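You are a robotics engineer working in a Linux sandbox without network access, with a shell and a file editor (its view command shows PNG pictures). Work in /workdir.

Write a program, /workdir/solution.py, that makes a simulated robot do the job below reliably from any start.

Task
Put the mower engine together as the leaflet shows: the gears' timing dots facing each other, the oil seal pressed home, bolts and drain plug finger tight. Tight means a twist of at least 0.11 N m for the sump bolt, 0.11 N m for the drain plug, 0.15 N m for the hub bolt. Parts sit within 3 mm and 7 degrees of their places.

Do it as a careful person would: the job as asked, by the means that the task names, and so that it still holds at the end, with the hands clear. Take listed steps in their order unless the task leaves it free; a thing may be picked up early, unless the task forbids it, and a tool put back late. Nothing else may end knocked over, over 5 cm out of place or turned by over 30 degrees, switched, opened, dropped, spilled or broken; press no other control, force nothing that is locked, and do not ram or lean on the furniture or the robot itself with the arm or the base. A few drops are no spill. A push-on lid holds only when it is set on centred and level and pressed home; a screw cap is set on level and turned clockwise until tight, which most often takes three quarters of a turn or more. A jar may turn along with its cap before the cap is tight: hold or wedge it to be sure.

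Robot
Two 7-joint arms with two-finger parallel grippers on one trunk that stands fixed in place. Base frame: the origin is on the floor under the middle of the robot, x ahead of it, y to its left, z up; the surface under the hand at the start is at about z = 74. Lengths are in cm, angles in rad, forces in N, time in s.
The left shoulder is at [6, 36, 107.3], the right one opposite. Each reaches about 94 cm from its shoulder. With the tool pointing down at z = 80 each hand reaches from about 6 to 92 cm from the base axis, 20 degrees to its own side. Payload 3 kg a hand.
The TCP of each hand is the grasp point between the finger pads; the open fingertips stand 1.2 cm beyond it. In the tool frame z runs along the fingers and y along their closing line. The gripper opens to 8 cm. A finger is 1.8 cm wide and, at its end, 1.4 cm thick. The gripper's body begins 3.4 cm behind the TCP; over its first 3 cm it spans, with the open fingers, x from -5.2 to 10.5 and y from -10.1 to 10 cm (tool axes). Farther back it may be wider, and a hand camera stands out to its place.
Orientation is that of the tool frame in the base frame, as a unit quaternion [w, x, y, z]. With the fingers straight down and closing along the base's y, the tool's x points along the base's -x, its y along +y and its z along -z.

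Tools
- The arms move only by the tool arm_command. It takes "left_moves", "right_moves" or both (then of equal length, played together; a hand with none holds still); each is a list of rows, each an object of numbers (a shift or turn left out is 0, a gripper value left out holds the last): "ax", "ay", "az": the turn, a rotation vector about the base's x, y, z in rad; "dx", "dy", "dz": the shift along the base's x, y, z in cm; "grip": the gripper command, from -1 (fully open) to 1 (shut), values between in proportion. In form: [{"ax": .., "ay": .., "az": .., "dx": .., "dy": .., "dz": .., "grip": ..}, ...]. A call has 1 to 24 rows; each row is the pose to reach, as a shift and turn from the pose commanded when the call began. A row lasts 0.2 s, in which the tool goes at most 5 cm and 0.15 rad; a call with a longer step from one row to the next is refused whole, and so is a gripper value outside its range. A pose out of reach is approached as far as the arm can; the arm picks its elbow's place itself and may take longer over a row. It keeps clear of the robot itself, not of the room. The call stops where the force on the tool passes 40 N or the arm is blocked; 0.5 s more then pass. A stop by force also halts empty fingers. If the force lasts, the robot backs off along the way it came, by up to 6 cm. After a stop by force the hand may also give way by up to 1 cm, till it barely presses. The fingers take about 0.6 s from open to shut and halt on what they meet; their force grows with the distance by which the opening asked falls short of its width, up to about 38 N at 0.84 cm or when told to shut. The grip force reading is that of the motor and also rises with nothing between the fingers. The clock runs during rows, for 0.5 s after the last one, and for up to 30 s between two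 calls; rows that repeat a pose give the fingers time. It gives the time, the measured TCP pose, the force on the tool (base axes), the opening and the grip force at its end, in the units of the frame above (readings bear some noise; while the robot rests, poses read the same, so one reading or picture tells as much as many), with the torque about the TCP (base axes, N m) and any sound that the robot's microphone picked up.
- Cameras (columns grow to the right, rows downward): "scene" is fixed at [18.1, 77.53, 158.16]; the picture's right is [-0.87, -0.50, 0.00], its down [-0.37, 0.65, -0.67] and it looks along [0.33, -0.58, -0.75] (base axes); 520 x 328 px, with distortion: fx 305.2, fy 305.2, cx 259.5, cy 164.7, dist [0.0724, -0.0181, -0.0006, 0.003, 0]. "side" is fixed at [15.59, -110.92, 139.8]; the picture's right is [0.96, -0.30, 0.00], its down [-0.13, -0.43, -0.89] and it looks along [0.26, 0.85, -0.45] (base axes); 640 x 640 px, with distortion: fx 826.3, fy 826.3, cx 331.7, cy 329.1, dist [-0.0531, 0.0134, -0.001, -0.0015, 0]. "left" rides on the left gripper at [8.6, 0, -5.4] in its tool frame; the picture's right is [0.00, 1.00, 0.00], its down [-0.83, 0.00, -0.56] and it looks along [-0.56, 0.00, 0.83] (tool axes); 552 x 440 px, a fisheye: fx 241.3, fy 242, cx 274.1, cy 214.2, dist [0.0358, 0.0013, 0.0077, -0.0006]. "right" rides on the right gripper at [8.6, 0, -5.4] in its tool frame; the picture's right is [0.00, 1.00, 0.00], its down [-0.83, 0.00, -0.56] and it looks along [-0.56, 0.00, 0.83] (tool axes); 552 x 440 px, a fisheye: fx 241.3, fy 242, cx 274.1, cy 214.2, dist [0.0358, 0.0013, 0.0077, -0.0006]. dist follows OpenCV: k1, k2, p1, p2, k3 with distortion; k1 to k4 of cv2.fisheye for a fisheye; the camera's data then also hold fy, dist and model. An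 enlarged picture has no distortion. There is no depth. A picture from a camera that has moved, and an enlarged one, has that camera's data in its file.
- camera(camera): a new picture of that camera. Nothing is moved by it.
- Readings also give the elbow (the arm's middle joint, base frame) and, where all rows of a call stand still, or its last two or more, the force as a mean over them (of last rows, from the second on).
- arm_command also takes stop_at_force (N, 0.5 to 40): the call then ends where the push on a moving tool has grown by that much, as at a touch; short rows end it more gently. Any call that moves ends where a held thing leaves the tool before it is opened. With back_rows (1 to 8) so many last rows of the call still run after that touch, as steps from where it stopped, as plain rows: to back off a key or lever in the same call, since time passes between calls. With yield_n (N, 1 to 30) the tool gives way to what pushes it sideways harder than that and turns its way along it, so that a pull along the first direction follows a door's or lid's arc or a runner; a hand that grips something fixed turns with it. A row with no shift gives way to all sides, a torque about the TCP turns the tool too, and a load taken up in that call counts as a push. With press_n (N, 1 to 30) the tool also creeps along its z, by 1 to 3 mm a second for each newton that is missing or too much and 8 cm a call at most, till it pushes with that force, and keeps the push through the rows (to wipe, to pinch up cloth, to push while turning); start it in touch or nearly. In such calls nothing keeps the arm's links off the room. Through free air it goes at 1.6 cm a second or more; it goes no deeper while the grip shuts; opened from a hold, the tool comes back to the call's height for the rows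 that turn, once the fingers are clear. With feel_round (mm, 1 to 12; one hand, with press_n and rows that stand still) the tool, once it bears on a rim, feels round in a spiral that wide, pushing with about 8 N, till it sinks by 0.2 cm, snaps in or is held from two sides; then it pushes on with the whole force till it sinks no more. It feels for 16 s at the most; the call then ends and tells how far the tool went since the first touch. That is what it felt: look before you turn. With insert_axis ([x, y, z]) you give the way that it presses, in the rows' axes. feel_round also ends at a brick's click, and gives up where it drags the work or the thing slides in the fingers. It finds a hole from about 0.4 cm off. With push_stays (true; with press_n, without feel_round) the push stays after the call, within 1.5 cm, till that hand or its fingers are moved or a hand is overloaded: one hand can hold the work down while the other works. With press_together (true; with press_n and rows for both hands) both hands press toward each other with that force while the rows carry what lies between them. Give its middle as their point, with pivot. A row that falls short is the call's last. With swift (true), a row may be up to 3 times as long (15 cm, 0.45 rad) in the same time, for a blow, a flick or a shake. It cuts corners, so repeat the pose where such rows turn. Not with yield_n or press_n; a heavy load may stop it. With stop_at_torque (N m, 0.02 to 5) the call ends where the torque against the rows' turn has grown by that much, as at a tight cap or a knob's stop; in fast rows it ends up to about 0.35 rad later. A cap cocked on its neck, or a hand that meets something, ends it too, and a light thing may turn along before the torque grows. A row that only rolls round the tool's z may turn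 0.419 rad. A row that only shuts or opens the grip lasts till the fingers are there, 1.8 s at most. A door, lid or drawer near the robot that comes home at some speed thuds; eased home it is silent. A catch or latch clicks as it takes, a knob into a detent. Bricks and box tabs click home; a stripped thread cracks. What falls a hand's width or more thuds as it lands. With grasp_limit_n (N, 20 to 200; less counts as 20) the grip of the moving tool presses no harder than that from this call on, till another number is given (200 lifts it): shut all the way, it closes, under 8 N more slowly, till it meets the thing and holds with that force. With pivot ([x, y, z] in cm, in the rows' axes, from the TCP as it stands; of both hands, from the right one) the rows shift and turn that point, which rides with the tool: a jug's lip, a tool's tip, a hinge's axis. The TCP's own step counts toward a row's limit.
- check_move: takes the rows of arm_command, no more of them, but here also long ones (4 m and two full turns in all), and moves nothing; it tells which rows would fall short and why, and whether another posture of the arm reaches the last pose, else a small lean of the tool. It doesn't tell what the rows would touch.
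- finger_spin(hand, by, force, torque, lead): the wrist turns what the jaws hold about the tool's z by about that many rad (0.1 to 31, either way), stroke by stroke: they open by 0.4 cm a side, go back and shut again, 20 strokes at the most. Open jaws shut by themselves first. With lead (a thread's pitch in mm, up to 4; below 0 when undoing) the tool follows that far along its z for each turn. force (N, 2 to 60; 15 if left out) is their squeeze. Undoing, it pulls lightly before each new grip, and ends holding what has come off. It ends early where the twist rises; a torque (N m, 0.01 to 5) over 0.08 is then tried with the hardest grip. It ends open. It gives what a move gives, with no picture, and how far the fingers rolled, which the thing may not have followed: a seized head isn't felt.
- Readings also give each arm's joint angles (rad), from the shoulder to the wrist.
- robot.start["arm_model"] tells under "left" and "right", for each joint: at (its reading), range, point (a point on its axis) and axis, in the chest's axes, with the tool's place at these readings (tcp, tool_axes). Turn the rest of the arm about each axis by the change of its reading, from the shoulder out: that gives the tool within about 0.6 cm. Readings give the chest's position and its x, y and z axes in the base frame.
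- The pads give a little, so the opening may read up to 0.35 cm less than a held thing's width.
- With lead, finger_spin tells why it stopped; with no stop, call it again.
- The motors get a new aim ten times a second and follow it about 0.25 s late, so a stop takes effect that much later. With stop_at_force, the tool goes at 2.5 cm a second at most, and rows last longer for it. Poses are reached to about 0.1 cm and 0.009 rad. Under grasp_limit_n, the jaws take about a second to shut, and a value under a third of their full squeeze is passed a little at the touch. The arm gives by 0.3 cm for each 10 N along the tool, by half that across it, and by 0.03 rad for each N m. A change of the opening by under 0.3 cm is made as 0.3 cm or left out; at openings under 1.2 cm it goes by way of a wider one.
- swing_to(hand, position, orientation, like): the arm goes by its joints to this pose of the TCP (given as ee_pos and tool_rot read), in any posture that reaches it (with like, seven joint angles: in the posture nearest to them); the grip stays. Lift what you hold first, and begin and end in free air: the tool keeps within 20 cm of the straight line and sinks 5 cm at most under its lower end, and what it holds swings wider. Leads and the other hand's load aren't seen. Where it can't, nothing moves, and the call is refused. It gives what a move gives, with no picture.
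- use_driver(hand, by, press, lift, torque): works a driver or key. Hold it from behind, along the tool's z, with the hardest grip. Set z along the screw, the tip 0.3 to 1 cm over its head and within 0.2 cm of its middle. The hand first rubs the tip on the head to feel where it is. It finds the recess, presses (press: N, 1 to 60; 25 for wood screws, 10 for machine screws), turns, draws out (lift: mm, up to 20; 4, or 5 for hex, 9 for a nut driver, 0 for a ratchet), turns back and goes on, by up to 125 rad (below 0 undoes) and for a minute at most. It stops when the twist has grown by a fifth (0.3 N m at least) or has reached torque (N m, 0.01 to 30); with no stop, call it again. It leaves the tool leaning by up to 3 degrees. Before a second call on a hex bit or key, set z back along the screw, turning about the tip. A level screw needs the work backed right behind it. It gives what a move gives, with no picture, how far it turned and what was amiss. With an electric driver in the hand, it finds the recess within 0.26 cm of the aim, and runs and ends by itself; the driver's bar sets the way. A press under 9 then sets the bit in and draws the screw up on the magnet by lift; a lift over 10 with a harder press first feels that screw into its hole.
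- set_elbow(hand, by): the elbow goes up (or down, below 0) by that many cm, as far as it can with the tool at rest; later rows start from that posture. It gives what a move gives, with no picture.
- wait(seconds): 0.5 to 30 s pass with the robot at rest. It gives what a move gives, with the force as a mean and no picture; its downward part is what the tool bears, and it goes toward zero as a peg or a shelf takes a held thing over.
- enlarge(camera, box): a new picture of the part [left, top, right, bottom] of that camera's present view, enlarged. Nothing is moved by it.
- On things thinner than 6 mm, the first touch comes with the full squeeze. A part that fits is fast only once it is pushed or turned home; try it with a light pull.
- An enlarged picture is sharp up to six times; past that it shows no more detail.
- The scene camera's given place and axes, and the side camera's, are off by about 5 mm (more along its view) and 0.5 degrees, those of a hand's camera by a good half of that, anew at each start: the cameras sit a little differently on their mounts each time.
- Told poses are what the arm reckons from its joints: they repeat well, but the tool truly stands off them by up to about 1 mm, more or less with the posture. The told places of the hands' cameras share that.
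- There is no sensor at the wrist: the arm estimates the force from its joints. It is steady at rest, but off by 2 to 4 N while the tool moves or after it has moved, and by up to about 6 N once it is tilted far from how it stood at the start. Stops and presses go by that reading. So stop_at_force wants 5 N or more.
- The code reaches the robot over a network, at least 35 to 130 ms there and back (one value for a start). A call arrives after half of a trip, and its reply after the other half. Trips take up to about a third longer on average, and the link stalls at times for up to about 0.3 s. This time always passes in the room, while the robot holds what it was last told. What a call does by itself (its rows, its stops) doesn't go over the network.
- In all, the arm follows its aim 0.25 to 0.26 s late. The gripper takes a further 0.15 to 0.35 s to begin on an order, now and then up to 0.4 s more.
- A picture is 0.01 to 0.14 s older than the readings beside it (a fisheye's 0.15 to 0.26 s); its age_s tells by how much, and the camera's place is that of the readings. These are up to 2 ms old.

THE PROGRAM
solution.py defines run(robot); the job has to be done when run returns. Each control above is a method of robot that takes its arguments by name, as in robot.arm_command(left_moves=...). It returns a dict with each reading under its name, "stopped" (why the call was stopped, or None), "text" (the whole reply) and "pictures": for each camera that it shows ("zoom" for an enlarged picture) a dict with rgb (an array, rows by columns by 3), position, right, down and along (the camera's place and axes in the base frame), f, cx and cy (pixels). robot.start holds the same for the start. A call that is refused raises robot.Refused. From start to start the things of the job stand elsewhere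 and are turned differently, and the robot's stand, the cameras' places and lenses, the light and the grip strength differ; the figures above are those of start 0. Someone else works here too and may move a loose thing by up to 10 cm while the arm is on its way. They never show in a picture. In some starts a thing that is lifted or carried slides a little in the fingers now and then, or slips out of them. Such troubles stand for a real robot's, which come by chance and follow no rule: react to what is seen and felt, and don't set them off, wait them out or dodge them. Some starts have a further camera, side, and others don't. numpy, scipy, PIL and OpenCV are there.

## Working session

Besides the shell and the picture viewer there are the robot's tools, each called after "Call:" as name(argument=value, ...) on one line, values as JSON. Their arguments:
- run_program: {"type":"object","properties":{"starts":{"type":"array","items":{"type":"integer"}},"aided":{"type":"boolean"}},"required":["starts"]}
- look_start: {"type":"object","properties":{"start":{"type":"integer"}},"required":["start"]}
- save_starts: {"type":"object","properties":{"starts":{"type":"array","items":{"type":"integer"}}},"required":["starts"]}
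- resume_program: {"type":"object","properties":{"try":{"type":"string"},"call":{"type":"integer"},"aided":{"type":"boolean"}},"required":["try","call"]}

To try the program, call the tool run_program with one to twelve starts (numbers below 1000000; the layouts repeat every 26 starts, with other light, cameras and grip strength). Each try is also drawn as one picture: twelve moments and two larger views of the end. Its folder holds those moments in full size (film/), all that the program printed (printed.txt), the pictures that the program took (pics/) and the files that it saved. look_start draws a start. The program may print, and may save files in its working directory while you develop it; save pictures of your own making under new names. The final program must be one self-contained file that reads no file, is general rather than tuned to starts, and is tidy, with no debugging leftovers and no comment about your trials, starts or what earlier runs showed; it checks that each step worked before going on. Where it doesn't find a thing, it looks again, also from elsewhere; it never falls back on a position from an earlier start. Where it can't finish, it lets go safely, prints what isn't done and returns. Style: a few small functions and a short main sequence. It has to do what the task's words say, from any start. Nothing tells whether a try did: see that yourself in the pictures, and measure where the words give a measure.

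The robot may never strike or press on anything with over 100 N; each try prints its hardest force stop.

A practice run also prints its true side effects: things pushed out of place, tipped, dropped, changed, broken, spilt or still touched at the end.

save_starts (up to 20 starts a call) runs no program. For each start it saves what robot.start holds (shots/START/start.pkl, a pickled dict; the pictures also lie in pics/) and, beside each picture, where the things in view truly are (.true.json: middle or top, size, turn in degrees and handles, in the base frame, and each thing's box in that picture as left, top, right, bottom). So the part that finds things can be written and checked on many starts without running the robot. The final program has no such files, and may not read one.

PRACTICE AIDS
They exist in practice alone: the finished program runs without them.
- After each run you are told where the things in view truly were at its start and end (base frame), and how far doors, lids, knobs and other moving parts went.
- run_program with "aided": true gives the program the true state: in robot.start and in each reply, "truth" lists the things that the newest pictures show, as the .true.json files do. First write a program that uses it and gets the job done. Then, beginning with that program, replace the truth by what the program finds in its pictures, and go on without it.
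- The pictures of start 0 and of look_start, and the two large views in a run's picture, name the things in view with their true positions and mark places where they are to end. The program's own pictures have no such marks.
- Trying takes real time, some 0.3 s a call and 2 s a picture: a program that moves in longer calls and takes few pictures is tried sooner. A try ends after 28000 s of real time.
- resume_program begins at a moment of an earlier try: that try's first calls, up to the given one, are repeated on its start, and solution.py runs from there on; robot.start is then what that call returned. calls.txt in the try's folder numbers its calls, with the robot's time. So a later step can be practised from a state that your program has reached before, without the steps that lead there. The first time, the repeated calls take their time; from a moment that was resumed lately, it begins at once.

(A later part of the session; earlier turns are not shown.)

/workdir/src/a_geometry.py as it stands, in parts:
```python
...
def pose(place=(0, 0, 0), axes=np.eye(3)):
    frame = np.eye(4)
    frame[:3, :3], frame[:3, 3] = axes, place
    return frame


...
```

```bash
cd /workdir && cat > dev/lg <<'E'
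#!/bin/bash
# lg RUN FROM TO [regex] [width]: compact log between call numbers
awk -v a=$2 -v b=$3 '/^ +[0-9]+ t/{n=$1} /^>>/{n=$3} n>=a && n<=b' /workdir/runs/$1/log.txt | sed -E 's/ M\[[^]]*\]//; s/ q \[[^]]*\]//; s/; the commanded pose.*//; s/\(the readings are from.*//; s/, -?0\.0, -?0\.0, -?0\.0\]/]/; s/the force on the tool changed by as much as was asked/TOUCH/; s/stop_at_force/saf/; s/np.float64//g; s/ turned \[0. 0. 0.\]//; s/ axis \[0. 0. 1.\]//; s/ +/ /g; s/, /,/g' | grep -E "${4:-.}" | cut -c1-${5:-180}
E
chmod +x dev/lg; echo S0; dev/lg 038_start0 0 260 "CONFIRM|strainer" 150 | grep -v STOCK | head -30; echo S12; dev/lg 038_start12 0 9999 "gasket" | head -8;  echo S9;  dev/lg 038_start9 0 9999 "Trouble|>> install|GAUGE" | head -30
```

```text
S0
 fit_0058_001_strainer share 0.54 at [-10.331 -28.068 0.049] yaw 0.0 moved [-0.007 0.021 -0.018]
 fit_0058_002_strainer share 0.54 at [-10.331 -28.068 0.034] yaw 0.0 moved [ 0. -0. -0.015]
CONFIRM strainer@[-10.3,-28.1,1.5] False [(0.53)]
 fit_0062_003_strainer share 0.41 at [-6.304 10.714 1.579] yaw -44.2 axis [ 0.714 -0.7 0.011] moved [ 0.014 -0.028 -0.02 ] turned [-0.452 -0.469 -0.45
 fit_0062_004_strainer share 0.42 at [-6.304 10.708 1.6 ] yaw -43.9 axis [ 0.715 -0.699 0. ] moved [ 0.015 -0.034 -0. ] turned [ 0. -0. -0.408]
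 fit_0062_005_strainer share 0.43 at [-6.391 10.623 1.547] yaw 131.2 axis [ 0.656 -0.755 -0.023] moved [ 0.011 0.018 -0.053] turned [ 0.98 0.863 -0.34
 fit_0062_006_strainer share 0.45 at [-6.326 10.639 1.6 ] yaw -48.7 axis [ 0.631 -0.776 0. ] moved [ 0.076 0.033 -0. ] turned [ 0. -0. -2.259]
CONFIRM strainer@[-5.4,9.5,1.6] False [(0.22)]
 fit_0066_007_strainer share 0.40 at [-16.86 -27.549 1.048] yaw 10.4 axis [-0.977 -0.208 -0.036] moved [0.029 0.039 0.048] turned [ 0.32 -2.056 3.148]
 fit_0066_008_strainer share 0.37 at [-16.889 -27.643 1. ] yaw -171.1 axis [-0.988 -0.157 0. ] moved [ 0. -0.055 -0. ] turned [0. 0. 0.183]
 fit_0066_009_strainer share 0.42 at [-16.854 -27.699 1.031] yaw 4.1 axis [-0.998 -0.059 -0.018] moved [-0.009 -0.094 0.031] turned [ 0.084 -1.018 -1.
 fit_0066_010_strainer share 0.44 at [-16.873 -27.744 1. ] yaw -175.3 axis [-0.999 -0.037 0. ] moved [-0.027 -0.139 0. ] turned [-0. -0. -2.602]
CONFIRM strainer@[-18.4,-27.8,1.0] False [(0.22)]
 fit_0070_011_strainer share 0.38 at [-15.454 -29.261 1.038] yaw -66.0 axis [-0.405 0.914 -0.016] moved [0.048 0.012 0.037] turned [-0.857 -0.384 -0.2
 fit_0070_012_strainer share 0.39 at [-15.417 -29.334 1. ] yaw 114.1 axis [-0.4 0.917 0. ] moved [ 0.085 -0.06 -0. ] turned [-0. 0. -0.567]
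 fit_0070_013_strainer share 0.41 at [-15.83 -29.02 0.903] yaw 110.0 axis [-0.352 0.935 0.04 ] moved [-0.008 0.055 -0.097] turned [2.176 0.761 1.357]
 fit_0070_014_strainer share 0.38 at [-15.786 -29.084 1. ] yaw 109.3 axis [-0.361 0.933 0. ] moved [ 0.036 -0.009 -0. ] turned [ 0. -0. 1.858]
CONFIRM strainer@[-16.3,-27.7,1.0] False [(0.21)]
 fit_0074_015_strainer share 0.35 at [ -8.811 -28.077 0.953] yaw 5.0 axis [-0.998 -0.059 -0.007] moved [ 0.008 -0.05 -0.047] turned [ 0.047 -0.398 -3.
 fit_0074_016_strainer share 0.34 at [ -8.809 -28.084 1. ] yaw -173.3 axis [-0.998 -0.056 0. ] moved [ 0.01 -0.057 -0. ] turned [-0. -0. -3.493]
 fit_0074_017_strainer share 0.34 at [-10.68 -28.045 1.014] yaw -177.4 axis [ 1. 0.029 -0. ] moved [0.016 0.049 0.014] turned [-0. 0.007 -1.833]
 fit_0074_018_strainer share 0.34 at [-10.679 -28.043 1. ] yaw 3.5 axis [1. 0.029 0. ] moved [0.017 0.05 0. ] turned [ 0. 0. -1.837]
CONFIRM strainer@[-9.4,-27.7,1.0] False [(0.2)]
CONFIRM spool@[11.6,10.5,0.7] False [(0.56)]
CONFIRM spool@[11.7,10.6,0.8] False [(0.3)]
CONFIRM spool@[1.6,-33.9,0.7] False [(0.27)]
CONFIRM spool@[3.7,-20.9,0.8] False [(0.25)]
CONFIRM spool@[-10.0,-27.3,0.8] False [(0.25)]
CONFIRM sump bolt@[-17.1,-26.9,0.7] True [(0.59)]
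CONFIRM hub bolt@[-5.0,10.1,1.5] True [(0.4)]
S12
STOCK ['leaflet@[27.0,1.6,13.0]','gasket@[9.7,-29.0,1.3]','cover@[-9.0,20.0,2.7]','camshaft@[9.0,31.3,4.4]','hub@[28.7,30.8,1.6]','pulley@[22.1,40.1,0.9]','washer@[-13.6,-21.4,1.6]
>> install 344 t548 gasket
Trouble: the gasket does not keep still.
STOCK ['leaflet@[27.0,1.6,13.0]','gasket@[9.7,-28.9,1.2]','cover@[-9.0,20.0,2.9]','hub@[28.7,30.7,1.6]','pulley@[22.2,40.1,0.9]','seal@[-16.8,7.1,0.5]','drain plug@[24.2,-31.9,1.1]
>> install 516 t845 gasket
Trouble: the gasket does not keep still.
STOCK ['leaflet@[27.0,1.6,13.0]','gasket@[9.6,-29.0,1.2]','cover@[-9.0,19.9,2.6]','hub@[28.7,30.8,1.7]','pulley@[22.2,40.1,0.9]','seal@[-16.8,7.0,0.5]','drain plug@[24.0,-33.9,1.1]
>> install 714 t1210 gasket
S9
>> install 71 t170 crank gear
GAUGE crank gear 0.10 z 7.10
>> install 102 t213 camshaft
GAUGE camshaft 0.02 z 2.42
Trouble: the dot on the camshaft does not face the other gear.
>> install 153 t294 camshaft
GAUGE camshaft 0.02 z 2.42
Trouble: the dot on the camshaft does not face the other gear.
>> install 196 t391 camshaft
GAUGE camshaft 0.05 z 2.45
>> install 222 t456 strainer
GAUGE strainer 0.00 z 5.80
>> install 253 t498 governor gear
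GAUGE governor gear -0.01 z 6.99
>> install 286 t548 washer
GAUGE washer -0.01 z 9.19
>> install 314 t590 spool
GAUGE spool 0.05 z 9.10
>> install 347 t635 dowel
Trouble: the dowel does not go in.
>> install 444 t772 dowel
GAUGE dowel 0.16 z 6.96
GAUGE dowel -0.04 z 6.92
>> install 504 t887 dowel
GAUGE dowel 0.40 z 7.20
GAUGE dowel -0.26 z 6.93
>> install 557 t969 gasket
Trouble: the gasket does not keep still.
>> install 760 t1377 gasket
Trouble: the sump bolt has been moved.
```

```bash
cd /workdir && wc -l src/*.py && cat src/a_geometry.py src/b_models.py
```

```text
  246 src/a_geometry.py
   80 src/b_models.py
  199 src/c_vision.py
  187 src/d_arms.py
  319 src/e_planning.py
  154 src/f_handling.py
  106 src/g_survey.py
  204 src/h_recognise.py
  229 src/i_steps.py
   33 src/z_main.py
 1757 total
"""Assemble the mower engine in the order of its leaflet.

Every part is a small model made of upright prisms. The models are fitted to the edges in the hand
cameras' pictures, and the same prisms keep the hands clear of the bench. Lengths are in cm.
"""
import collections
import contextlib
import functools
import itertools
import math

import cv2
import numpy as np
from scipy.spatial.transform import Rotation

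inv = np.linalg.inv
norm = np.linalg.norm
rad = math.radians
X, Y, Z = np.eye(3)


# ------------------------------------------------------------------------------------- geometry

def turn(vector):
    return Rotation.from_rotvec(vector).as_matrix()


def pose(place=(0, 0, 0), axes=np.eye(3)):
    frame = np.eye(4)
    frame[:3, :3], frame[:3, 3] = axes, place
    return frame


def flat(x, y, z=0., yaw=0.):
    return pose((x, y, z), turn(yaw * Z))


def shifted(frame, shift):
    return pose(frame[:3, 3] + shift, frame[:3, :3])


def turned(frame, vector, centre):
    """The frame turned by a rotation vector about a point."""
    rotation = turn(vector)
    return pose(centre + rotation @ (frame[:3, 3] - centre), rotation @ frame[:3, :3])


def carry(frame, points):
    return np.asarray(points) @ frame[:3, :3].T + frame[:3, 3]


def rotation_between(start, end):
    return Rotation.from_matrix(end[:3, :3] @ start[:3, :3].T).as_rotvec()


def heading(vector):
    return math.atan2(vector[1], vector[0])


def wrap(angle, period=2 * math.pi):
    return (angle + period / 2) % period - period / 2


def unit(vectors):
    return vectors / (norm(vectors, axis=-1, keepdims=True) + 1e-12)


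def tilt_of(frame):
    return math.acos(np.clip(frame[2, 2], -1, 1))


def laid(frame):
    """The frame of a lying thing, rolled so that its y axis is level."""
    axis, side = frame[:3, 2], unit(np.cross(Z, frame[:3, 2]))
    return pose(frame[:3, 3], np.c_[np.cross(side, axis), side, axis])


def grid(*ranges):
    return np.array(list(itertools.product(*ranges)), float)


def hull(circles, steps):
    angles = (np.arange(steps) + .5) * 2 * math.pi / steps
    ring = np.c_[np.cos(angles), np.sin(angles)]
    points = (circles[:, None, :2] + circles[:, None, 2:] * ring).reshape(-1, 2)
    return cv2.convexHull(points.astype('f4'))[:, 0].astype(float)


class Prism:
    """An upright solid over the hull of circles (x, y, r); with a wall thickness it is hollow."""

    def __init__(self, circles, low, high, wall=None, seen='top bottom side'):
        self.circles = np.array(circles, float).reshape(-1, 3)
        self.low, self.high, self.wall, self.seen = low, high, wall, seen
        corners = hull(self.circles, 24)
        sides = np.roll(corners, -1, 0) - corners
        self.normals = unit(np.c_[sides[:, 1], -sides[:, 0]])
        self.offsets = (self.circles[:, :2] @ self.normals.T + self.circles[:, 2:]).max(0)
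        self.planes = np.r_[np.c_[self.normals, 0 * self.offsets, self.offsets], [(*Z, high), (*-Z, -low)]].T
        self.middle = (corners.min(0) + corners.max(0)) / 2
        self.radius = norm(corners - self.middle, axis=1).max()

    def beside(self, points):
        """Level distance from the outer outline."""
        if len(self.circles) == 1:
            return norm(points[..., :2] - self.circles[0, :2], axis=-1) - self.circles[0, 2]
        return (points[..., :2] @ self.normals.T - self.offsets).max(-1)

    def distance(self, points):
        side = self.beside(points)
        if self.wall:
            side = np.maximum(side, -side - self.wall)
        end = np.maximum(points[..., 2] - self.high, self.low - points[..., 2])
        return np.hypot(np.maximum(side, 0), np.maximum(end, 0)) + np.minimum(np.maximum(side, end), 0)

    def hides(self, points, eye, skin=.025):
        ray = eye - points
        room, rate = self.planes[3] - skin - points @ self.planes[:3], ray @ self.planes[:3] + 1e-12
        enter = np.where(rate < 0, room / rate, 0).max(1, initial=0)
        leave = np.where(rate > 0, room / rate, 1).min(1, initial=1)
        hidden = enter < leave
        if self.wall:
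            ends = points + np.stack([enter, leave])[..., None] * ray
            hidden &= self.beside(ends).max(0) > skin - self.wall
        return hidden

    def outlines(self, spacing):
        """Points along the outer and the inner outline, with normals that point into the air."""
        for inset, sign in ((0, 1), (self.wall, -1))[:2 if self.wall else 1]:
            corners = hull(self.circles - [0, 0, inset], 96)
            corners = np.r_[corners, corners[:1]]
            length = np.r_[0, np.cumsum(norm(np.diff(corners, axis=0), axis=1))]
            count = max(16, int(length[-1] / spacing))
            at = (np.arange(count) + .5) * length[-1] / count
            point, ahead, behind = (np.c_[np.interp(at + d, length, corners[:, 0]),
                                          np.interp(at + d, length, corners[:, 1]), 0 * at] for d in (0, .02, -.02))
            yield point, sign * np.cross(unit(ahead - behind), Z)


class Gear(Prism):
    """A toothed disc; flank lists (radius, half width) from a tooth's root to its tip."""

    def __init__(self, count, first, flank, low, high):
        super().__init__([(0, 0, flank[-1][0] - .1)], low, high, seen='top')
        self.count, self.first, self.flank = count, first, np.array(flank)

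    def outlines(self, spacing):
        side = np.c_[self.flank, 0 * self.flank[:, 0]]
        side = np.r_[side * [1, -1, 1], side[::-1]]
        point, normal = (side[1:] + side[:-1]) / 2, np.cross(unit(side[1:] - side[:-1]), Z)
        turns = turn((self.first + np.arange(self.count) * 2 * math.pi / self.count)[:, None] * Z)
        yield (point @ turns.mT).reshape(-1, 3), (normal @ turns.mT).reshape(-1, 3)


def disc(radius, low, high, bore=0, at=(0, 0), **options):
    return Prism([(*at, radius)], low, high, radius - bore if bore else None, **options)


def box(x0, x1, y0, y1, low, high, **options):
    return Prism([(x, y, 0) for x in (x0, x1) for y in (y0, y1)], low, high, **options)


def hexagon(width, low, high, at=(0, 0), **options):
    corners = [(at[0] + width / 3 ** .5 * math.sin(a), at[1] + width / 3 ** .5 * math.cos(a), 0)
               for a in np.arange(6) * math.pi / 3]
    return Prism(corners, low, high, **options)


class Model:
    """A union of prisms, with the edges that a camera can see on it."""

    def __init__(self, prisms, spacing=.15):
        self.prisms, self.spacing = prisms, spacing
        self.height = max(prism.high for prism in prisms)
        self.radius = max(norm(prism.middle) + prism.radius for prism in prisms)
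        self.balls = np.array([(*prism.middle, (prism.low + prism.high) / 2,
                                math.hypot(prism.radius, (prism.high - prism.low) / 2)) for prism in prisms])

    def distance(self, points):
        return np.min([prism.distance(points) for prism in self.prisms], 0)

    def bare(self, points, owner):
        return np.all([(prism is owner) | (prism.distance(points) > 0) for prism in self.prisms], 0)

    def hides(self, points, eye):
        hidden = np.zeros(len(points), bool)
        if len(points):
            start = points.mean(0)
            ray, off = eye - start, self.balls[:, :3] - start
            gaps = norm(off - np.outer(np.clip(off @ ray / (ray @ ray), 0, 1), ray), axis=1) - self.balls[:, 3]
            for k in np.flatnonzero(gaps < norm(points - start, axis=1).max()):
                hidden |= self.prisms[k].hides(points, eye)
        return hidden

    def creases(self):
        found = [np.zeros((0, 9))]
        for prism in self.prisms:
            for point, normal in prism.outlines(self.spacing):
                for name, z, inward in (('top', prism.high, -Z), ('bottom', prism.low, Z)):
                    if name in prism.seen:
                        edge = point + z * Z
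                        bare = self.bare(edge + .03 * (normal + inward), prism)
                        found.append(np.c_[edge, np.cross(Z, normal), edge - .1 * normal][bare])
        return np.concatenate(found)

    def edges(self, eye):
        """Rows of (point, tangent, a spot on the material beside it) that are visible from eye."""
        found = [self.creases]
        for prism in self.prisms:
            x, y, radius = prism.circles[0]
            away = math.hypot(eye[0] - x, eye[1] - y)
            if 'side' in prism.seen and len(prism.circles) == 1 and away > 1.5 * radius:
                heights = np.arange(prism.low + self.spacing / 2, prism.high, self.spacing)
                for sign in (-1, 1):
                    angle = heading((eye[0] - x, eye[1] - y)) + sign * math.acos(radius / away)
                    normal = np.array([math.cos(angle), math.sin(angle), 0])
                    edge = np.array([x, y, 0]) + radius * normal + heights[:, None] * Z
                    bare = self.bare(edge + .03 * normal, prism)
                    found.append(np.c_[edge, np.tile(Z, (len(edge), 1)), edge - .15 * normal][bare])
        found = np.concatenate(found)
        return found[~self.hides(found[:, :3], eye)]

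    def on_side(self):
        """The pose in which a round thing lies on a floor, with its axis towards x."""
        profile = np.array([(z, prism.radius) for prism in self.prisms for z in (prism.low, prism.high)])
        spine = np.arange(.02, self.height, .04)
        weight = np.max([prism.radius ** 2 * (prism.low < spine) * (spine < prism.high) for prism in self.prisms], 0)
        tilts = np.radians(np.arange(40, 140, .5))
        drops = (np.outer(np.sin(tilts), profile[:, 1]) - np.outer(np.cos(tilts), profile[:, 0])).max(1)
        k = np.argmin(drops + np.cos(tilts) * np.average(spine, weights=weight) + 9 * (abs(tilts - math.pi / 2) > .6))
        return pose(drops[k] * Z, turn(tilts[k] * Y))

    def skin(self, spacing):
        """Points spread over the outer surface."""
        found = []
        for prism in self.prisms:
            rim = next(prism.outlines(spacing))[0]
            rim = np.r_[rim, np.c_[prism.circles[:, :2], 0 * prism.circles[:, 2]]]
            heights = np.linspace(prism.low, prism.high, 2 + int((prism.high - prism.low) / spacing))
            found += [rim + z * Z for z in heights]
            axis = np.arange(-prism.radius, prism.radius, spacing)
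            lid = np.array([(*(prism.middle + (x, y)), 0) for x in axis for y in axis])
            found += [lid[prism.beside(lid) < 0] + z * Z for z in (prism.low, prism.high)]
        return np.concatenate(found)


# --------------------------------------------------------------------------------------- models
# The bench frame has its origin on the bench top under the crankshaft; the cylinder points along x.

BOLT_HOLES = [(-8.03, -4.90), (4.50, 8.965), (4.29, -4.81), (-6.30, 7.866)]
DOWEL_HOLES = [(-1.924, -6.307), (-.872, 11.05)]
CAM, GOVERNOR, STRAINER, DRAIN = (0, 5.4), (-5.01, 4.04), (-5.39, -2.40), (-2.98, 5.79)


def wall(grown=0.):
    return [(*at, radius + grown) for at, radius in
            (((0, 0), 5.79), (CAM, 5.08), (GOVERNOR, 3.18), (STRAINER, 2.98))]


def ears(holes, radius, high, bore):
    return [disc(radius, 0, high, bore, at, seen='top') for at in holes]


PLATE = box(-10.18, 8.37, -8.38, 12.77, 0, .6, seen='')
CRANK = [disc(1.25, 7, 13.9, seen='side'), disc(1.1, 13.9, 18., seen='side'), disc(.96, 18., 18.15, .61, seen='top')]
CASE = Model([Prism(wall(), 0, 8, .78, seen='top'), *ears(BOLT_HOLES, .985, 8, .435), *ears(DOWEL_HOLES, .985, 8, .53),
              *CRANK, PLATE, disc(4, 0, 6.25, seen=''), disc(1.5, 0, 7, seen=''),
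              disc(1.44, 0, 7.22, 1.17, STRAINER, seen='top'), disc(.8, 0, 7, at=GOVERNOR, seen=''),
              disc(.35, 7, 10, at=GOVERNOR, seen='side'),
              box(5.6, 8.5, -3, 3, 0, 7, seen=''), box(8.3, 12.3, -4, 4, 0, 7.6, seen=''),
              *(disc(.55, 0, 1.1, at=(x, y), seen='') for x in (-9.48, 7.67) for y in (-7.68, 12.07))], .25)
RACKS = Model([box(-7.7, -4.2, -39.2, -19.4, 0, 4.75), box(-15.2, -11.7, -35.4, -27.3, 0, 1.35),
               box(-1.2, 2.3, -16.2, -12.4, 0, 3.), box(7, 10.6, 29.4, 33, 0, 2.1),
               box(4.8, 5.9, -36.8, -16.8, 0, 1.2), box(11.1, 12.2, -36.8, -16.8, 0, 1.2),
               box(5.9, 11.1, -27.6, -26, 0, .4), disc(1.7, 0, 1.4, at=(-13.5, -21.3)),
               disc(1.2, 0, 2.2, at=(-13.5, -21.3))], .4)


def flange_bolt(tip, radius, length, flange, head, top):
    return Model([disc(tip, 0, .24, seen='bottom'), disc(radius, .24, length, seen='side bottom'),
                  disc(flange, length, length + .18, seen='top bottom'),
                  hexagon(head, length + .18, top, seen='top')], .08)


MODELS = {
    'crank gear': Model([Gear(18, rad(10), [(1.577, .164), (1.8, .134), (1.98, .06)], 0, 1.2),
                         disc(1.554, 1.2, 2.19, 1.267, seen='top side')]),
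    'camshaft': Model([disc(.7, 0, 4.7, seen=''), disc(1.3, 1.6, 4.7, seen=''),
                       Gear(36, rad(5), [(3.33, .174), (3.6, .132), (3.767, .048)], 4.7, 5.8),
                       disc(.72, 5.8, 7.85, seen='top side'), disc(.525, 7.85, 8, seen='top')], .1),
    'strainer': Model([disc(.92, 0, .08, seen=''), disc(1, .08, 2.92), disc(.92, 2.92, 3, seen='top')], .1),
    'governor gear': Model([Gear(16, 0, [(1.377, .152), (1.6, .119), (1.773, .057)], 0, 1.17),
                            disc(.796, 1.17, 2.05, .374)], .1),
    'washer': Model([disc(1.9, 0, .3, 1.28)]),
    'spool': Model([disc(1, 0, .23), disc(.65, .23, 1.31), disc(.55, 1.31, 1.41, seen='top')], .1),
    'dowel': Model([disc(.35, 0, .15, seen=''), disc(.5, .15, 2.25), disc(.35, 2.25, 2.4, seen='top')], .08),
    'gasket': Model([Prism(wall(.04), 0, .12, .87, seen='top'), *ears(BOLT_HOLES, 1.02, .12, .43),
                     *ears(DOWEL_HOLES, 1.02, .12, .5)], .25),
    'cover': Model([Prism(wall(-.4), 0, 2.96, seen='top'), Prism(wall(), 0, 1.06, seen=''),
                    *ears(BOLT_HOLES, .985, 2.96, .453), *ears(DOWEL_HOLES, .985, 1.06, .537),
                    disc(2.18, 2.96, 5.28, 1.77, seen='top side'), disc(1.9, 2.96, 4.65, 1.27, seen='top'),
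                    disc(1.08, 2.96, 3.46, .65, DRAIN, seen='top')], .2),
    'sump bolt': flange_bolt(.26, .385, 4.2, .84, 1.25, 5.19),
    'drain plug': Model([disc(.6, 0, 1.2, seen='side bottom'), disc(1.14, 1.2, 1.37, seen='top bottom'),
                         hexagon(1.68, 1.37, 2.15, seen='top')], .1),
    'seal': Model([disc(1.69, 0, .76, 1.275)]),
    'pulley': Model([disc(2.4, 0, .15, 1.125, seen='bottom'), disc(1.6, .15, 1.65, 1.125, seen=''),
                     disc(2.4, 1.65, 1.8, 1.125, seen='top')]),
    'hub': Model([disc(1.6, 0, 2.45, 1.125, seen='bottom side'), disc(2.6, 2.45, 3.12, .53),
                  disc(2.52, 3.12, 3.2, .62, seen='top')]),
    'hub bolt': flange_bolt(.33, .47, 2.38, 1.1, 1.62, 3.38),
}

HAND_BODY = [box(-2.1, 2.1, -10.1, 10.1, -5, -3.4), box(-2.6, 2.6, -10.1, 10.1, -7, -5),
             box(-3.15, 3.15, -10.1, 10.1, -10.5, -7), box(-5.25, -2, -1.7, 1.7, -8.2, -4.4)]
HAND_REAR = [box(8.3, 10.9, -1.3, 1.3, -6, -4.8), box(7.5, 10.9, -1.3, 1.3, -8.4, -6), box(3, 7.5, -.8, .8, -9.8, -7.),
             disc(4.4, -16, -10.5), box(-3, 3, -8.5, -2, -14.5, -10.7)]
BODY_SKIN = Model(HAND_BODY + HAND_REAR).skin(.9)


def fingers(opening):
    steps = ((0, 1.4, -.6, 1.2), (.3, 2.1, -1.5, -.6), (.8, 2.7, -3.4, -1.5))
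    return [box(-.9, .9, side * (opening / 2 + inner), side * (opening / 2 + outer), low, high)
            for side in (-1, 1) for inner, outer, low, high in steps]
```

```bash
cd /workdir && cat src/c_vision.py src/d_arms.py
```

```text
# --------------------------------------------------------------------------------------- vision

TOP_HUE = np.array([-.115, .098])


class View:
    """One picture with its camera; mount is the correction of the camera's told place."""

    def __init__(self, picture, mount, screens=()):
        self.lens, self.rgb, self.screens = picture, picture.get('rgb'), list(screens)
        u, _, v = np.linalg.svd(np.c_[picture['right'], picture['down'], picture['along']])
        self.told = pose(picture['position'], u @ v)
        self.set_mount(mount)

    def set_mount(self, mount):
        self.mount = np.array(mount, float)
        self.frame = self.told @ pose(mount[:3], turn(mount[3:]))
        self.eye = self.frame[:3, 3]

    def pixels(self, points):
        x, y, z = np.moveaxis((points - self.eye) @ self.frame[:3, :3], -1, 0)
        if self.lens.get('model') == 'fisheye':
            off = np.hypot(x, y) + 1e-9
            angle = np.arctan2(off, z)
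            gain = angle * np.polyval([*self.lens['dist'][::-1], 1], angle ** 2) / off
        else:
            gain = 1 / np.maximum(z, .1)
        return np.stack([self.lens['f'] * gain * x + self.lens['cx'],
                         self.lens.get('fy', self.lens['f']) * gain * y + self.lens['cy']], -1)

    def scale(self, point):
        """Pixels per cm at a point."""
        return self.lens['f'] / max(2., (point - self.eye) @ self.frame[:3, 2])

    def covers(self, pixels, border=3):
        middle = (np.array(self.rgb.shape[1::-1]) - 1) / 2
        return np.logical_and(*(abs(pixels[..., k] - middle[k]) < middle[k] - border for k in (0, 1)))

    def sees(self, points, screens=()):
        clear = self.covers(self.pixels(points))
        for model, frame in (*self.screens, *screens):
            back = inv(frame)
            clear[clear] = ~model.hides(carry(back, points[clear]), carry(back, self.eye))
        return clear

    def tones(self):
        return cv2.GaussianBlur(np.sqrt(self.rgb.astype('f4') + 4), (0, 0), 1.1)

    def hues(self):
        """Log ratios of red to green and of green to blue, balanced on the green bench top."""
        hues = -np.diff(np.log(self.tones), axis=-1)
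        green = (hues[..., 0] < -.05) & (hues[..., 1] > 0)
        return hues - (np.median(hues[green], 0) - TOP_HUE) if green.mean() > .1 else hues

    @property
    def green(self):
        return (self.hues[..., 0] < -.06) & (self.hues[..., 1] > -.02)

    def likeness(self, hue):
        """How well each pixel has a hue, from 0 to 1."""
        hue = np.array(hue)
        nearest = np.clip(self.hues @ hue / (hue @ hue), .6, 1.4)[..., None] * hue
        return np.exp(-(norm(self.hues - nearest, axis=-1) / (.065 + .15 * norm(hue))) ** 2)

    def outlined(self, screens, margin=.2):
        """Which pixels show the screens, or lie within a margin of them."""
        covered = np.zeros(self.rgb.shape[:2], 'u1')
        for model, frame in screens:
            for prism in model.prisms:
                rims = [carry(frame, np.r_[rim + prism.low * Z, rim + prism.high * Z] + margin * np.r_[out, out])
                        for rim, out in prism.outlines(1.)]
                rims = [rim[(rim - self.eye) @ self.frame[:3, 2] > 1] for rim in rims[:1 + (prism.high < 1)]]
                if min(map(len, rims)) > 2:
                    shapes = [cv2.convexHull(self.pixels(rim).round().astype('i4')) for rim in rims]
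                    cv2.fillPoly(covered, shapes, 1)
        return covered > 0

    def reddened(self):
        """The same view with only its redness as tones."""
        view = View(self.lens, self.mount, self.screens)
        view.tones = np.maximum(self.tones[..., :1] - self.tones[..., 1:2], -.3).repeat(3, -1)
        return view

    def sample(self, pixels):
        grid = pixels.astype('f4').reshape(len(pixels), -1, 2)
        return cv2.remap(self.tones, grid, None, cv2.INTER_LINEAR, borderMode=cv2.BORDER_REPLICATE).reshape(
            *pixels.shape[:-1], 3)

    def slopes(self):
        return [cv2.Sobel(self.tones, -1, *order, scale=1 / 8) for order in ((1, 0), (0, 1))]

    def grain(self):
        """The slope of the tones that noise alone gives."""
        return max(.02, float(np.percentile(norm(self.slopes[0][::3, ::3], axis=-1), 45)))

    def edge_maps(self):
        """How clearly each pixel lies on an edge, for eight directions of the edge's normal."""
        dx, dy = self.slopes
        xx, xy, yy = ((a * b).sum(-1) for a, b in ((dx, dx), (dx, dy), (dy, dy)))
        across = [np.sqrt(np.maximum(0, xx * math.cos(a) ** 2 + xy * math.sin(2 * a) + yy * math.sin(a) ** 2))
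                  for a in np.arange(8) * math.pi / 8]
        excess = np.stack([across[k] - 1.5 * across[k - 4] for k in range(8)], -1) - 1.5 * self.grain
        return (255 * np.tanh(np.maximum(excess, 0) / (.05 + 2 * self.grain))).astype('u1')

    def model_edges(self, model, frame, screens):
        """The visible edge points of a model, their pixel normals and spots on its material."""
        edges = model.edges(carry(inv(frame), self.eye))
        edges = edges[self.sees(carry(frame, edges[:, :3]), screens)]
        points = carry(frame, edges[:, :3])
        along = self.pixels(carry(frame, edges[:, :3] + .01 * edges[:, 3:6])) - self.pixels(points)
        return points, unit(along[:, ::-1] * [1, -1]), carry(frame, edges[:, 6:])

    def match(self, pixels, normals, reach):
        """For each pixel, how far along its normal the likeliest edge lies, and whether there is one."""
        steps = np.arange(-math.ceil(reach) - 2, math.ceil(reach) + 3.)
        profile = self.sample(pixels[:, None] + normals[:, None] * steps[:, None])
        slope, steps = norm(profile[:, 2:] - profile[:, :-2], axis=-1) / 2, steps[2:-2]
        before, here, after = slope[:, :-2], slope[:, 1:-1], slope[:, 2:]
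        peak = (here >= before) & (here > after) & (here > .02 + 2.5 * self.grain)
        best = np.argmax(peak * np.sqrt(here) * np.exp(-1.2 * (steps / reach) ** 2), 1)
        rows = np.arange(len(pixels)), best
        fraction = (before - after)[rows] / np.minimum(2 * (before - 2 * here + after)[rows], -1e-6)
        return steps[best] + np.clip(fraction, -.5, .5), peak[rows]


def search(model, views, frames, shifts, step, screens=()):
    """Edge scores of the model, for each of the frames under each of the shifts."""
    scores, counts = np.zeros((2, len(frames), len(shifts)))
    for view in views:
        width = 1 + 2 * int(.6 * step * view.scale(frames[0][:3, 3]))
        maps = cv2.dilate(view.edge_maps, cv2.getStructuringElement(cv2.MORPH_ELLIPSE, (width, width)))
        for k, frame in enumerate(frames):
            points, normals, _ = view.model_edges(model, frame, screens)
            some = slice(None, None, 1 + len(points) // 160)
            pixels = view.pixels(points[some] + shifts[:, None])
            inside = view.covers(pixels)
            u, v = np.moveaxis((pixels + .5).astype(int) * inside[..., None], -1, 0)
            way = np.round(np.arctan2(normals[some, 1], normals[some, 0]) * 8 / math.pi).astype(int) % 8
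            scores[k] += (maps[v, u, way] * inside).sum(1) / 255
            counts[k] += inside.sum(1)
    return scores / np.maximum(counts, 1 + .6 * counts.max())


def likeliest(model, views, frames, shifts, step, screens=(), pull=.05):
    """The best of the searched poses; pull is what a cm of shift costs."""
    scores = search(model, views, frames, shifts, step, screens) - pull * norm(shifts, axis=1)
    k, j = np.unravel_index(scores.argmax(), scores.shape)
    return shifted(frames[k], shifts[j])


def refine(model, views, frame, slack, reach=.3, screens=(), axes=np.eye(3), centre=(0, 0, 0)):
    """Fit a model's pose to the pictures' edges; returns the pose and the share of edges that fit.

    slack is the spread of shift and turn (about centre) along the given axes. Six more numbers
    set the cameras' mount free as well.
    """
    slack = np.r_[slack, np.zeros(12 - len(slack))]
    free, mount, middle = np.flatnonzero(slack), views[0].mount, carry(frame, centre)

    def state(x):
        for view in views if slack[6:].any() else ():
            view.set_mount(mount + x[6:])
        return shifted(turned(frame, axes @ x[3:6], middle), axes @ x[:3])

    x, share = np.zeros(12), 0.
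    for spread in np.geomspace(reach, .05, 3 + int(reach / .1)).tolist() + [.05]:
        now, pairs, total = state(x), [], 0
        for view in views:
            points, normals, _ = view.model_edges(model, now, screens)
            total += len(points)
            if len(points):
                width, pixels = max(2., spread * view.scale(middle)), view.pixels(points)
                offset, found = view.match(pixels, normals, width)
                goals = (pixels * normals).sum(1) + offset
                pairs.append((view, carry(inv(now), points[found]), normals[found], goals[found], .3 * width))

        def misses(x):
            now = state(x)
            return np.concatenate([((view.pixels(carry(now, points)) * normals).sum(1) - goals) / sigma
                                   for view, points, normals, goals, sigma in pairs])

        if sum(len(pair[1]) for pair in pairs) < 12:
            return frame, 0.
        miss, prior = misses(x), x[free] / slack[free]
        rates = np.array([(misses(x + 1e-3 * slack * (np.arange(12) == k)) - miss) / 1e-3 for k in free]).T
        step = np.zeros(len(free))
        for _ in range(6):
            weighted = rates.T * .3 / (1 + (miss + rates @ step) ** 2) ** 1.5
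            step = -np.linalg.solve(weighted @ rates + np.eye(len(free)), weighted @ miss + prior)
        x[free] += step * slack[free]
        share = np.exp(-(miss + rates @ step) ** 2 / 8).sum() / total
    return state(x), share


# ----------------------------------------------------------------------------------------- arms

DOWN = pose(axes=np.diag([-1., 1., -1.]))
CAMERA_PLACE = (8.6, 0, -5.4)


class Trouble(Exception):
    """A step went wrong; the text says how."""


class Arm:
    """The kinematics of one arm, for many postures at once."""

    def __init__(self, start, name):
        model, chest = start['arm_model'][name], pose(start['chest position'], np.array(start['chest axes']).T)
        self.zero, self.range = np.array(model['at']), np.array(model['range'])
        self.points, self.axes = carry(chest, model['point']), unit(np.array(model['axis']) @ chest[:3, :3].T)
        self.tool = chest @ pose(model['tcp'], np.array(model['tool_axes']).T)
        self.shoulder = self.points[0]

    def forward(self, joints):
        frames = np.tile(np.eye(4), (len(joints), 1, 1))
        points, axes = np.zeros((2, len(joints), 7, 3))
        for k in range(7):
            axes[:, k] = frames[:, :3, :3] @ self.axes[k]
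            points[:, k] = frames[:, :3, :3] @ self.points[k] + frames[:, :3, 3]
            frames[:, :3, 3] -= points[:, k]
            frames[:, :3] = turn(axes[:, k] * (joints[:, k] - self.zero[k])[:, None]) @ frames[:, :3]
            frames[:, :3, 3] += points[:, k]
        return frames @ self.tool, points, axes

    def solve(self, goals, joints, rounds=30):
        """Postures for the goals from the given ones, and their strain (inf where none is found)."""
        low, high = (self.range + [.1, -.1]).T
        for step in range(rounds + 1):
            tools, points, axes = self.forward(joints)
            error = np.c_[(goals[:, :3, 3] - tools[:, :3, 3]) / 30,
                          Rotation.from_matrix(goals[:, :3, :3] @ tools[:, :3, :3].mT).as_rotvec()]
            pinch = np.maximum(0, low + .4 - joints) - np.maximum(0, joints - high + .4)
            if step == rounds:
                strain = 4 * (pinch ** 2).sum(1) + .3 * joints[:, 2] ** 2 + .1 * joints[:, 4] ** 2
                return joints, np.where((norm(error, axis=1) < .004) & (joints[:, 3] > .55), strain, np.inf)
            rates = np.concatenate([np.cross(axes, tools[:, None, :3, 3] - points) / 30, axes], 2).mT
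            ease = (pinch - joints * [0, 0, .15, 0, .05, 0, 0]) * (step < rounds - 8)
            rest = error - (rates @ ease[..., None])[..., 0]
            change = ease + (rates.mT @ np.linalg.solve(rates @ rates.mT + 1e-3 * np.eye(6), rest[..., None]))[..., 0]
            joints = np.clip(joints + change / np.maximum(1, 2.5 * abs(change).max(1, keepdims=True)), low, high)

    def postures(self, goals):
        """The easiest posture for each goal, and its strain."""
        seeds = np.tile([0, .3, 0, 1.7, 0, 1.2, 0], (3, len(goals), 1))
        seeds[..., 0] = np.arctan2(*(goals[:, 1::-1, 3] - self.shoulder[1::-1]).T) * self.axes[0, 2]
        seeds[..., 6] = np.array([-2.7, -.8, 1.1])[:, None]
        joints, strain = self.solve(np.tile(goals, (3, 1, 1)), seeds.reshape(-1, 7))
        best = strain.reshape(3, -1).argmin(0) * len(goals) + np.arange(len(goals))
        return joints[best], strain[best]

    def balls(self, joints):
        """Centres of balls of about 5.5 cm radius that fill the forearm and the wrist."""
        _, points, axes = self.forward(joints)
        elbow, wrist, across = points[:, 3], points[:, 4], axes[:, 5]
        return np.stack([wrist + share * (elbow - wrist) + side * across
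                         for share in (0, .2, .4) for side in (-7, 0, 7)], 1)


class Hand:
    """One arm with its gripper and camera."""

    def __init__(self, robot, name, readings):
        self.robot, self.name, self.readings = robot, name, readings
        self.arm, self.mount = Arm(robot.start, name), np.zeros(6)
        self.lens = {key: value for key, value in robot.start['pictures'][name].items() if key != 'rgb'}
        self.size = np.array(robot.start['pictures'][name]['rgb'].shape[1::-1])
        self.offset, told = np.zeros(3), View(self.lens, self.mount).told
        self.offset = told[:3, 3] - carry(self.tool, CAMERA_PLACE)
        self.camera, self.aim = inv(self.tool) @ told, self.tool
        self.load, self.snaps = None, 0

    def call(self, control, **arguments):
        try:
            reply = getattr(self.robot, control)(**arguments)
        except self.robot.Refused as refusal:
            raise Trouble(f'{control} was refused: {refusal}') from refusal
        self.readings.update(reply)
        self.snaps += 'snap' in reply['text'].partition('heard')[2]
        return reply

    def reading(self, name):
        return np.array(self.readings[f'{self.name}_{name}'])

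    @property
    def tool(self):
        """The tool's pose, as the camera's told place has it."""
        axes = Rotation.from_quat(np.roll(self.reading('tool_rot'), -1)).as_matrix()
        return pose(self.reading('ee_pos') + self.offset, axes)

    @property
    def opening(self):
        return float(self.reading('opening'))

    def note_aim(self, aim, reply):
        """Keep track of the commanded pose; after a stop it is the measured one."""
        near = norm((aim - self.tool)[:3, 3]) < .3 and norm(rotation_between(aim, self.tool)) < .03
        self.aim = aim if near and not reply['stopped'] else self.tool
        return not reply['stopped']

    def send(self, steps, grip=None, **options):
        """Play rows of shift and turn; returns whether nothing stopped them."""
        rows = [dict(zip(('dx', 'dy', 'dz', 'ax', 'ay', 'az'), map(float, step))) for step in steps]
        if grip is not None:
            for row, opening in zip(rows, np.broadcast_to(grip, len(rows))):
                row['grip'] = float(np.clip(1 - opening / 4, -1, 1))
        reply = self.call('arm_command', **{self.name + '_moves': rows}, **options)
        aim = shifted(turned(self.aim, steps[-1][3:], self.aim[:3, 3]), steps[-1][:3])
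        return self.note_aim(self.tool if 'press_n' in options else aim, reply)

    def grip(self, opening, **options):
        self.send(np.zeros((2, 6)), opening, **options)

    def move(self, goal, guard=None, stride=3., **options):
        """Go straight to a pose; a guard stops at that force. Returns whether nothing stopped it."""
        way = np.r_[goal[:3, 3] - self.aim[:3, 3], rotation_between(self.aim, goal)]
        count = math.ceil(max(norm(way[:3]) / stride, norm(way[3:]) / .12, 1))
        if guard:
            options['stop_at_force'] = guard
        for done in range(0, count, 22):
            shares = np.minimum(np.arange(1, min(22, count - done) + 3), min(22, count - done)) / count
            if not self.send(shares[:, None] * way, **options):
                return False
        return True

    def creep(self, goal, guard=10., stride=1.):
        """A guarded move that goes on as long as it gains ground. Returns the distance still to go."""
        left = math.inf
        for _ in range(6):
            free = self.move(goal, guard, stride)
            before, left = left, norm(goal[:3, 3] - self.tool[:3, 3])
            if free or left < .05 or left > before - .08:
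                break
        return left

    def press(self, force, rows=12):
        """Push straight down, giving way to the sides; the push stays on afterwards."""
        self.send(np.zeros((rows, 6)), press_n=force, yield_n=2, insert_axis=[0, 0, -1])

    def stroke(self, start, opening, angle, torque):
        """Let go, roll back to the start pose, grip and roll clockwise; returns whether the torque ended it."""
        back = rotation_between(self.aim, start) @ self.aim[:3, 2]
        roll, rest = np.r_[0, 0, 0, self.aim[:3, 2]], np.r_[(start - self.aim)[:3, 3], rotation_between(self.aim, start)]
        rows = [0 * roll, *np.outer(np.linspace(0, back, math.ceil(abs(back) / .41) + 1)[1:], roll), rest, rest]
        if not self.send(rows, [opening] * (len(rows) - 1) + [0], grasp_limit_n=200):
            raise Trouble('the hand met something as it turned')
        rows = np.outer(np.linspace(0, angle, math.ceil(angle / .41) + 1)[1:], np.r_[0, 0, 0, self.aim[:3, 2]])
        return not self.send(rows, stop_at_torque=torque)

    def swing(self, goal, joints):
        turn_to = np.roll(Rotation.from_matrix(goal[:3, :3]).as_quat(), 1)
        reply = self.call('swing_to', hand=self.name, position=(goal[:3, 3] - self.offset).tolist(),
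                          orientation=turn_to.tolist(), like=joints.tolist())
        return self.note_aim(goal, reply)

    def view_from(self, tool):
        """What the camera would see from a pose of the tool; it has no picture."""
        camera = tool @ self.camera
        axes = dict(zip(('right', 'down', 'along', 'position'), camera[:3].T))
        return View({**self.lens, **axes}, self.mount, [(Model(HAND_BODY + fingers(self.opening)), tool)])

    def framed(self, pixels):
        """Which pixels lie in the part of the picture that the hand leaves free."""
        return (pixels > 10).all(-1) & (pixels < (self.size[0] - 10, self.lens['cy'] + 70)).all(-1)

    def look(self, points=None):
        """An enlarged picture that takes in the points, or else the whole picture."""
        aim = self.view_from(self.tool)
        if points is None:
            picture = self.call('camera', camera=self.name)['pictures'][self.name]
        else:
            pixels = np.clip(aim.pixels(points), 20, (self.size[0] - 20, self.lens['cy'] + 135))
            half = np.clip(np.ptp(pixels, axis=0).max() / 2, 46, 170)
            middle = np.clip((pixels.min(0) + pixels.max(0)) / 2, half, self.size - half)
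            frame = np.r_[middle - half, middle + half].astype(int).tolist()
            picture = self.call('enlarge', camera=self.name, box=frame)['pictures']['zoom']
        drift = picture['position'] - carry(self.tool, CAMERA_PLACE)
        self.offset, self.aim = self.offset + drift, shifted(self.aim, drift / 2)
        return View(picture, self.mount, self.view_from(self.tool).screens)
```

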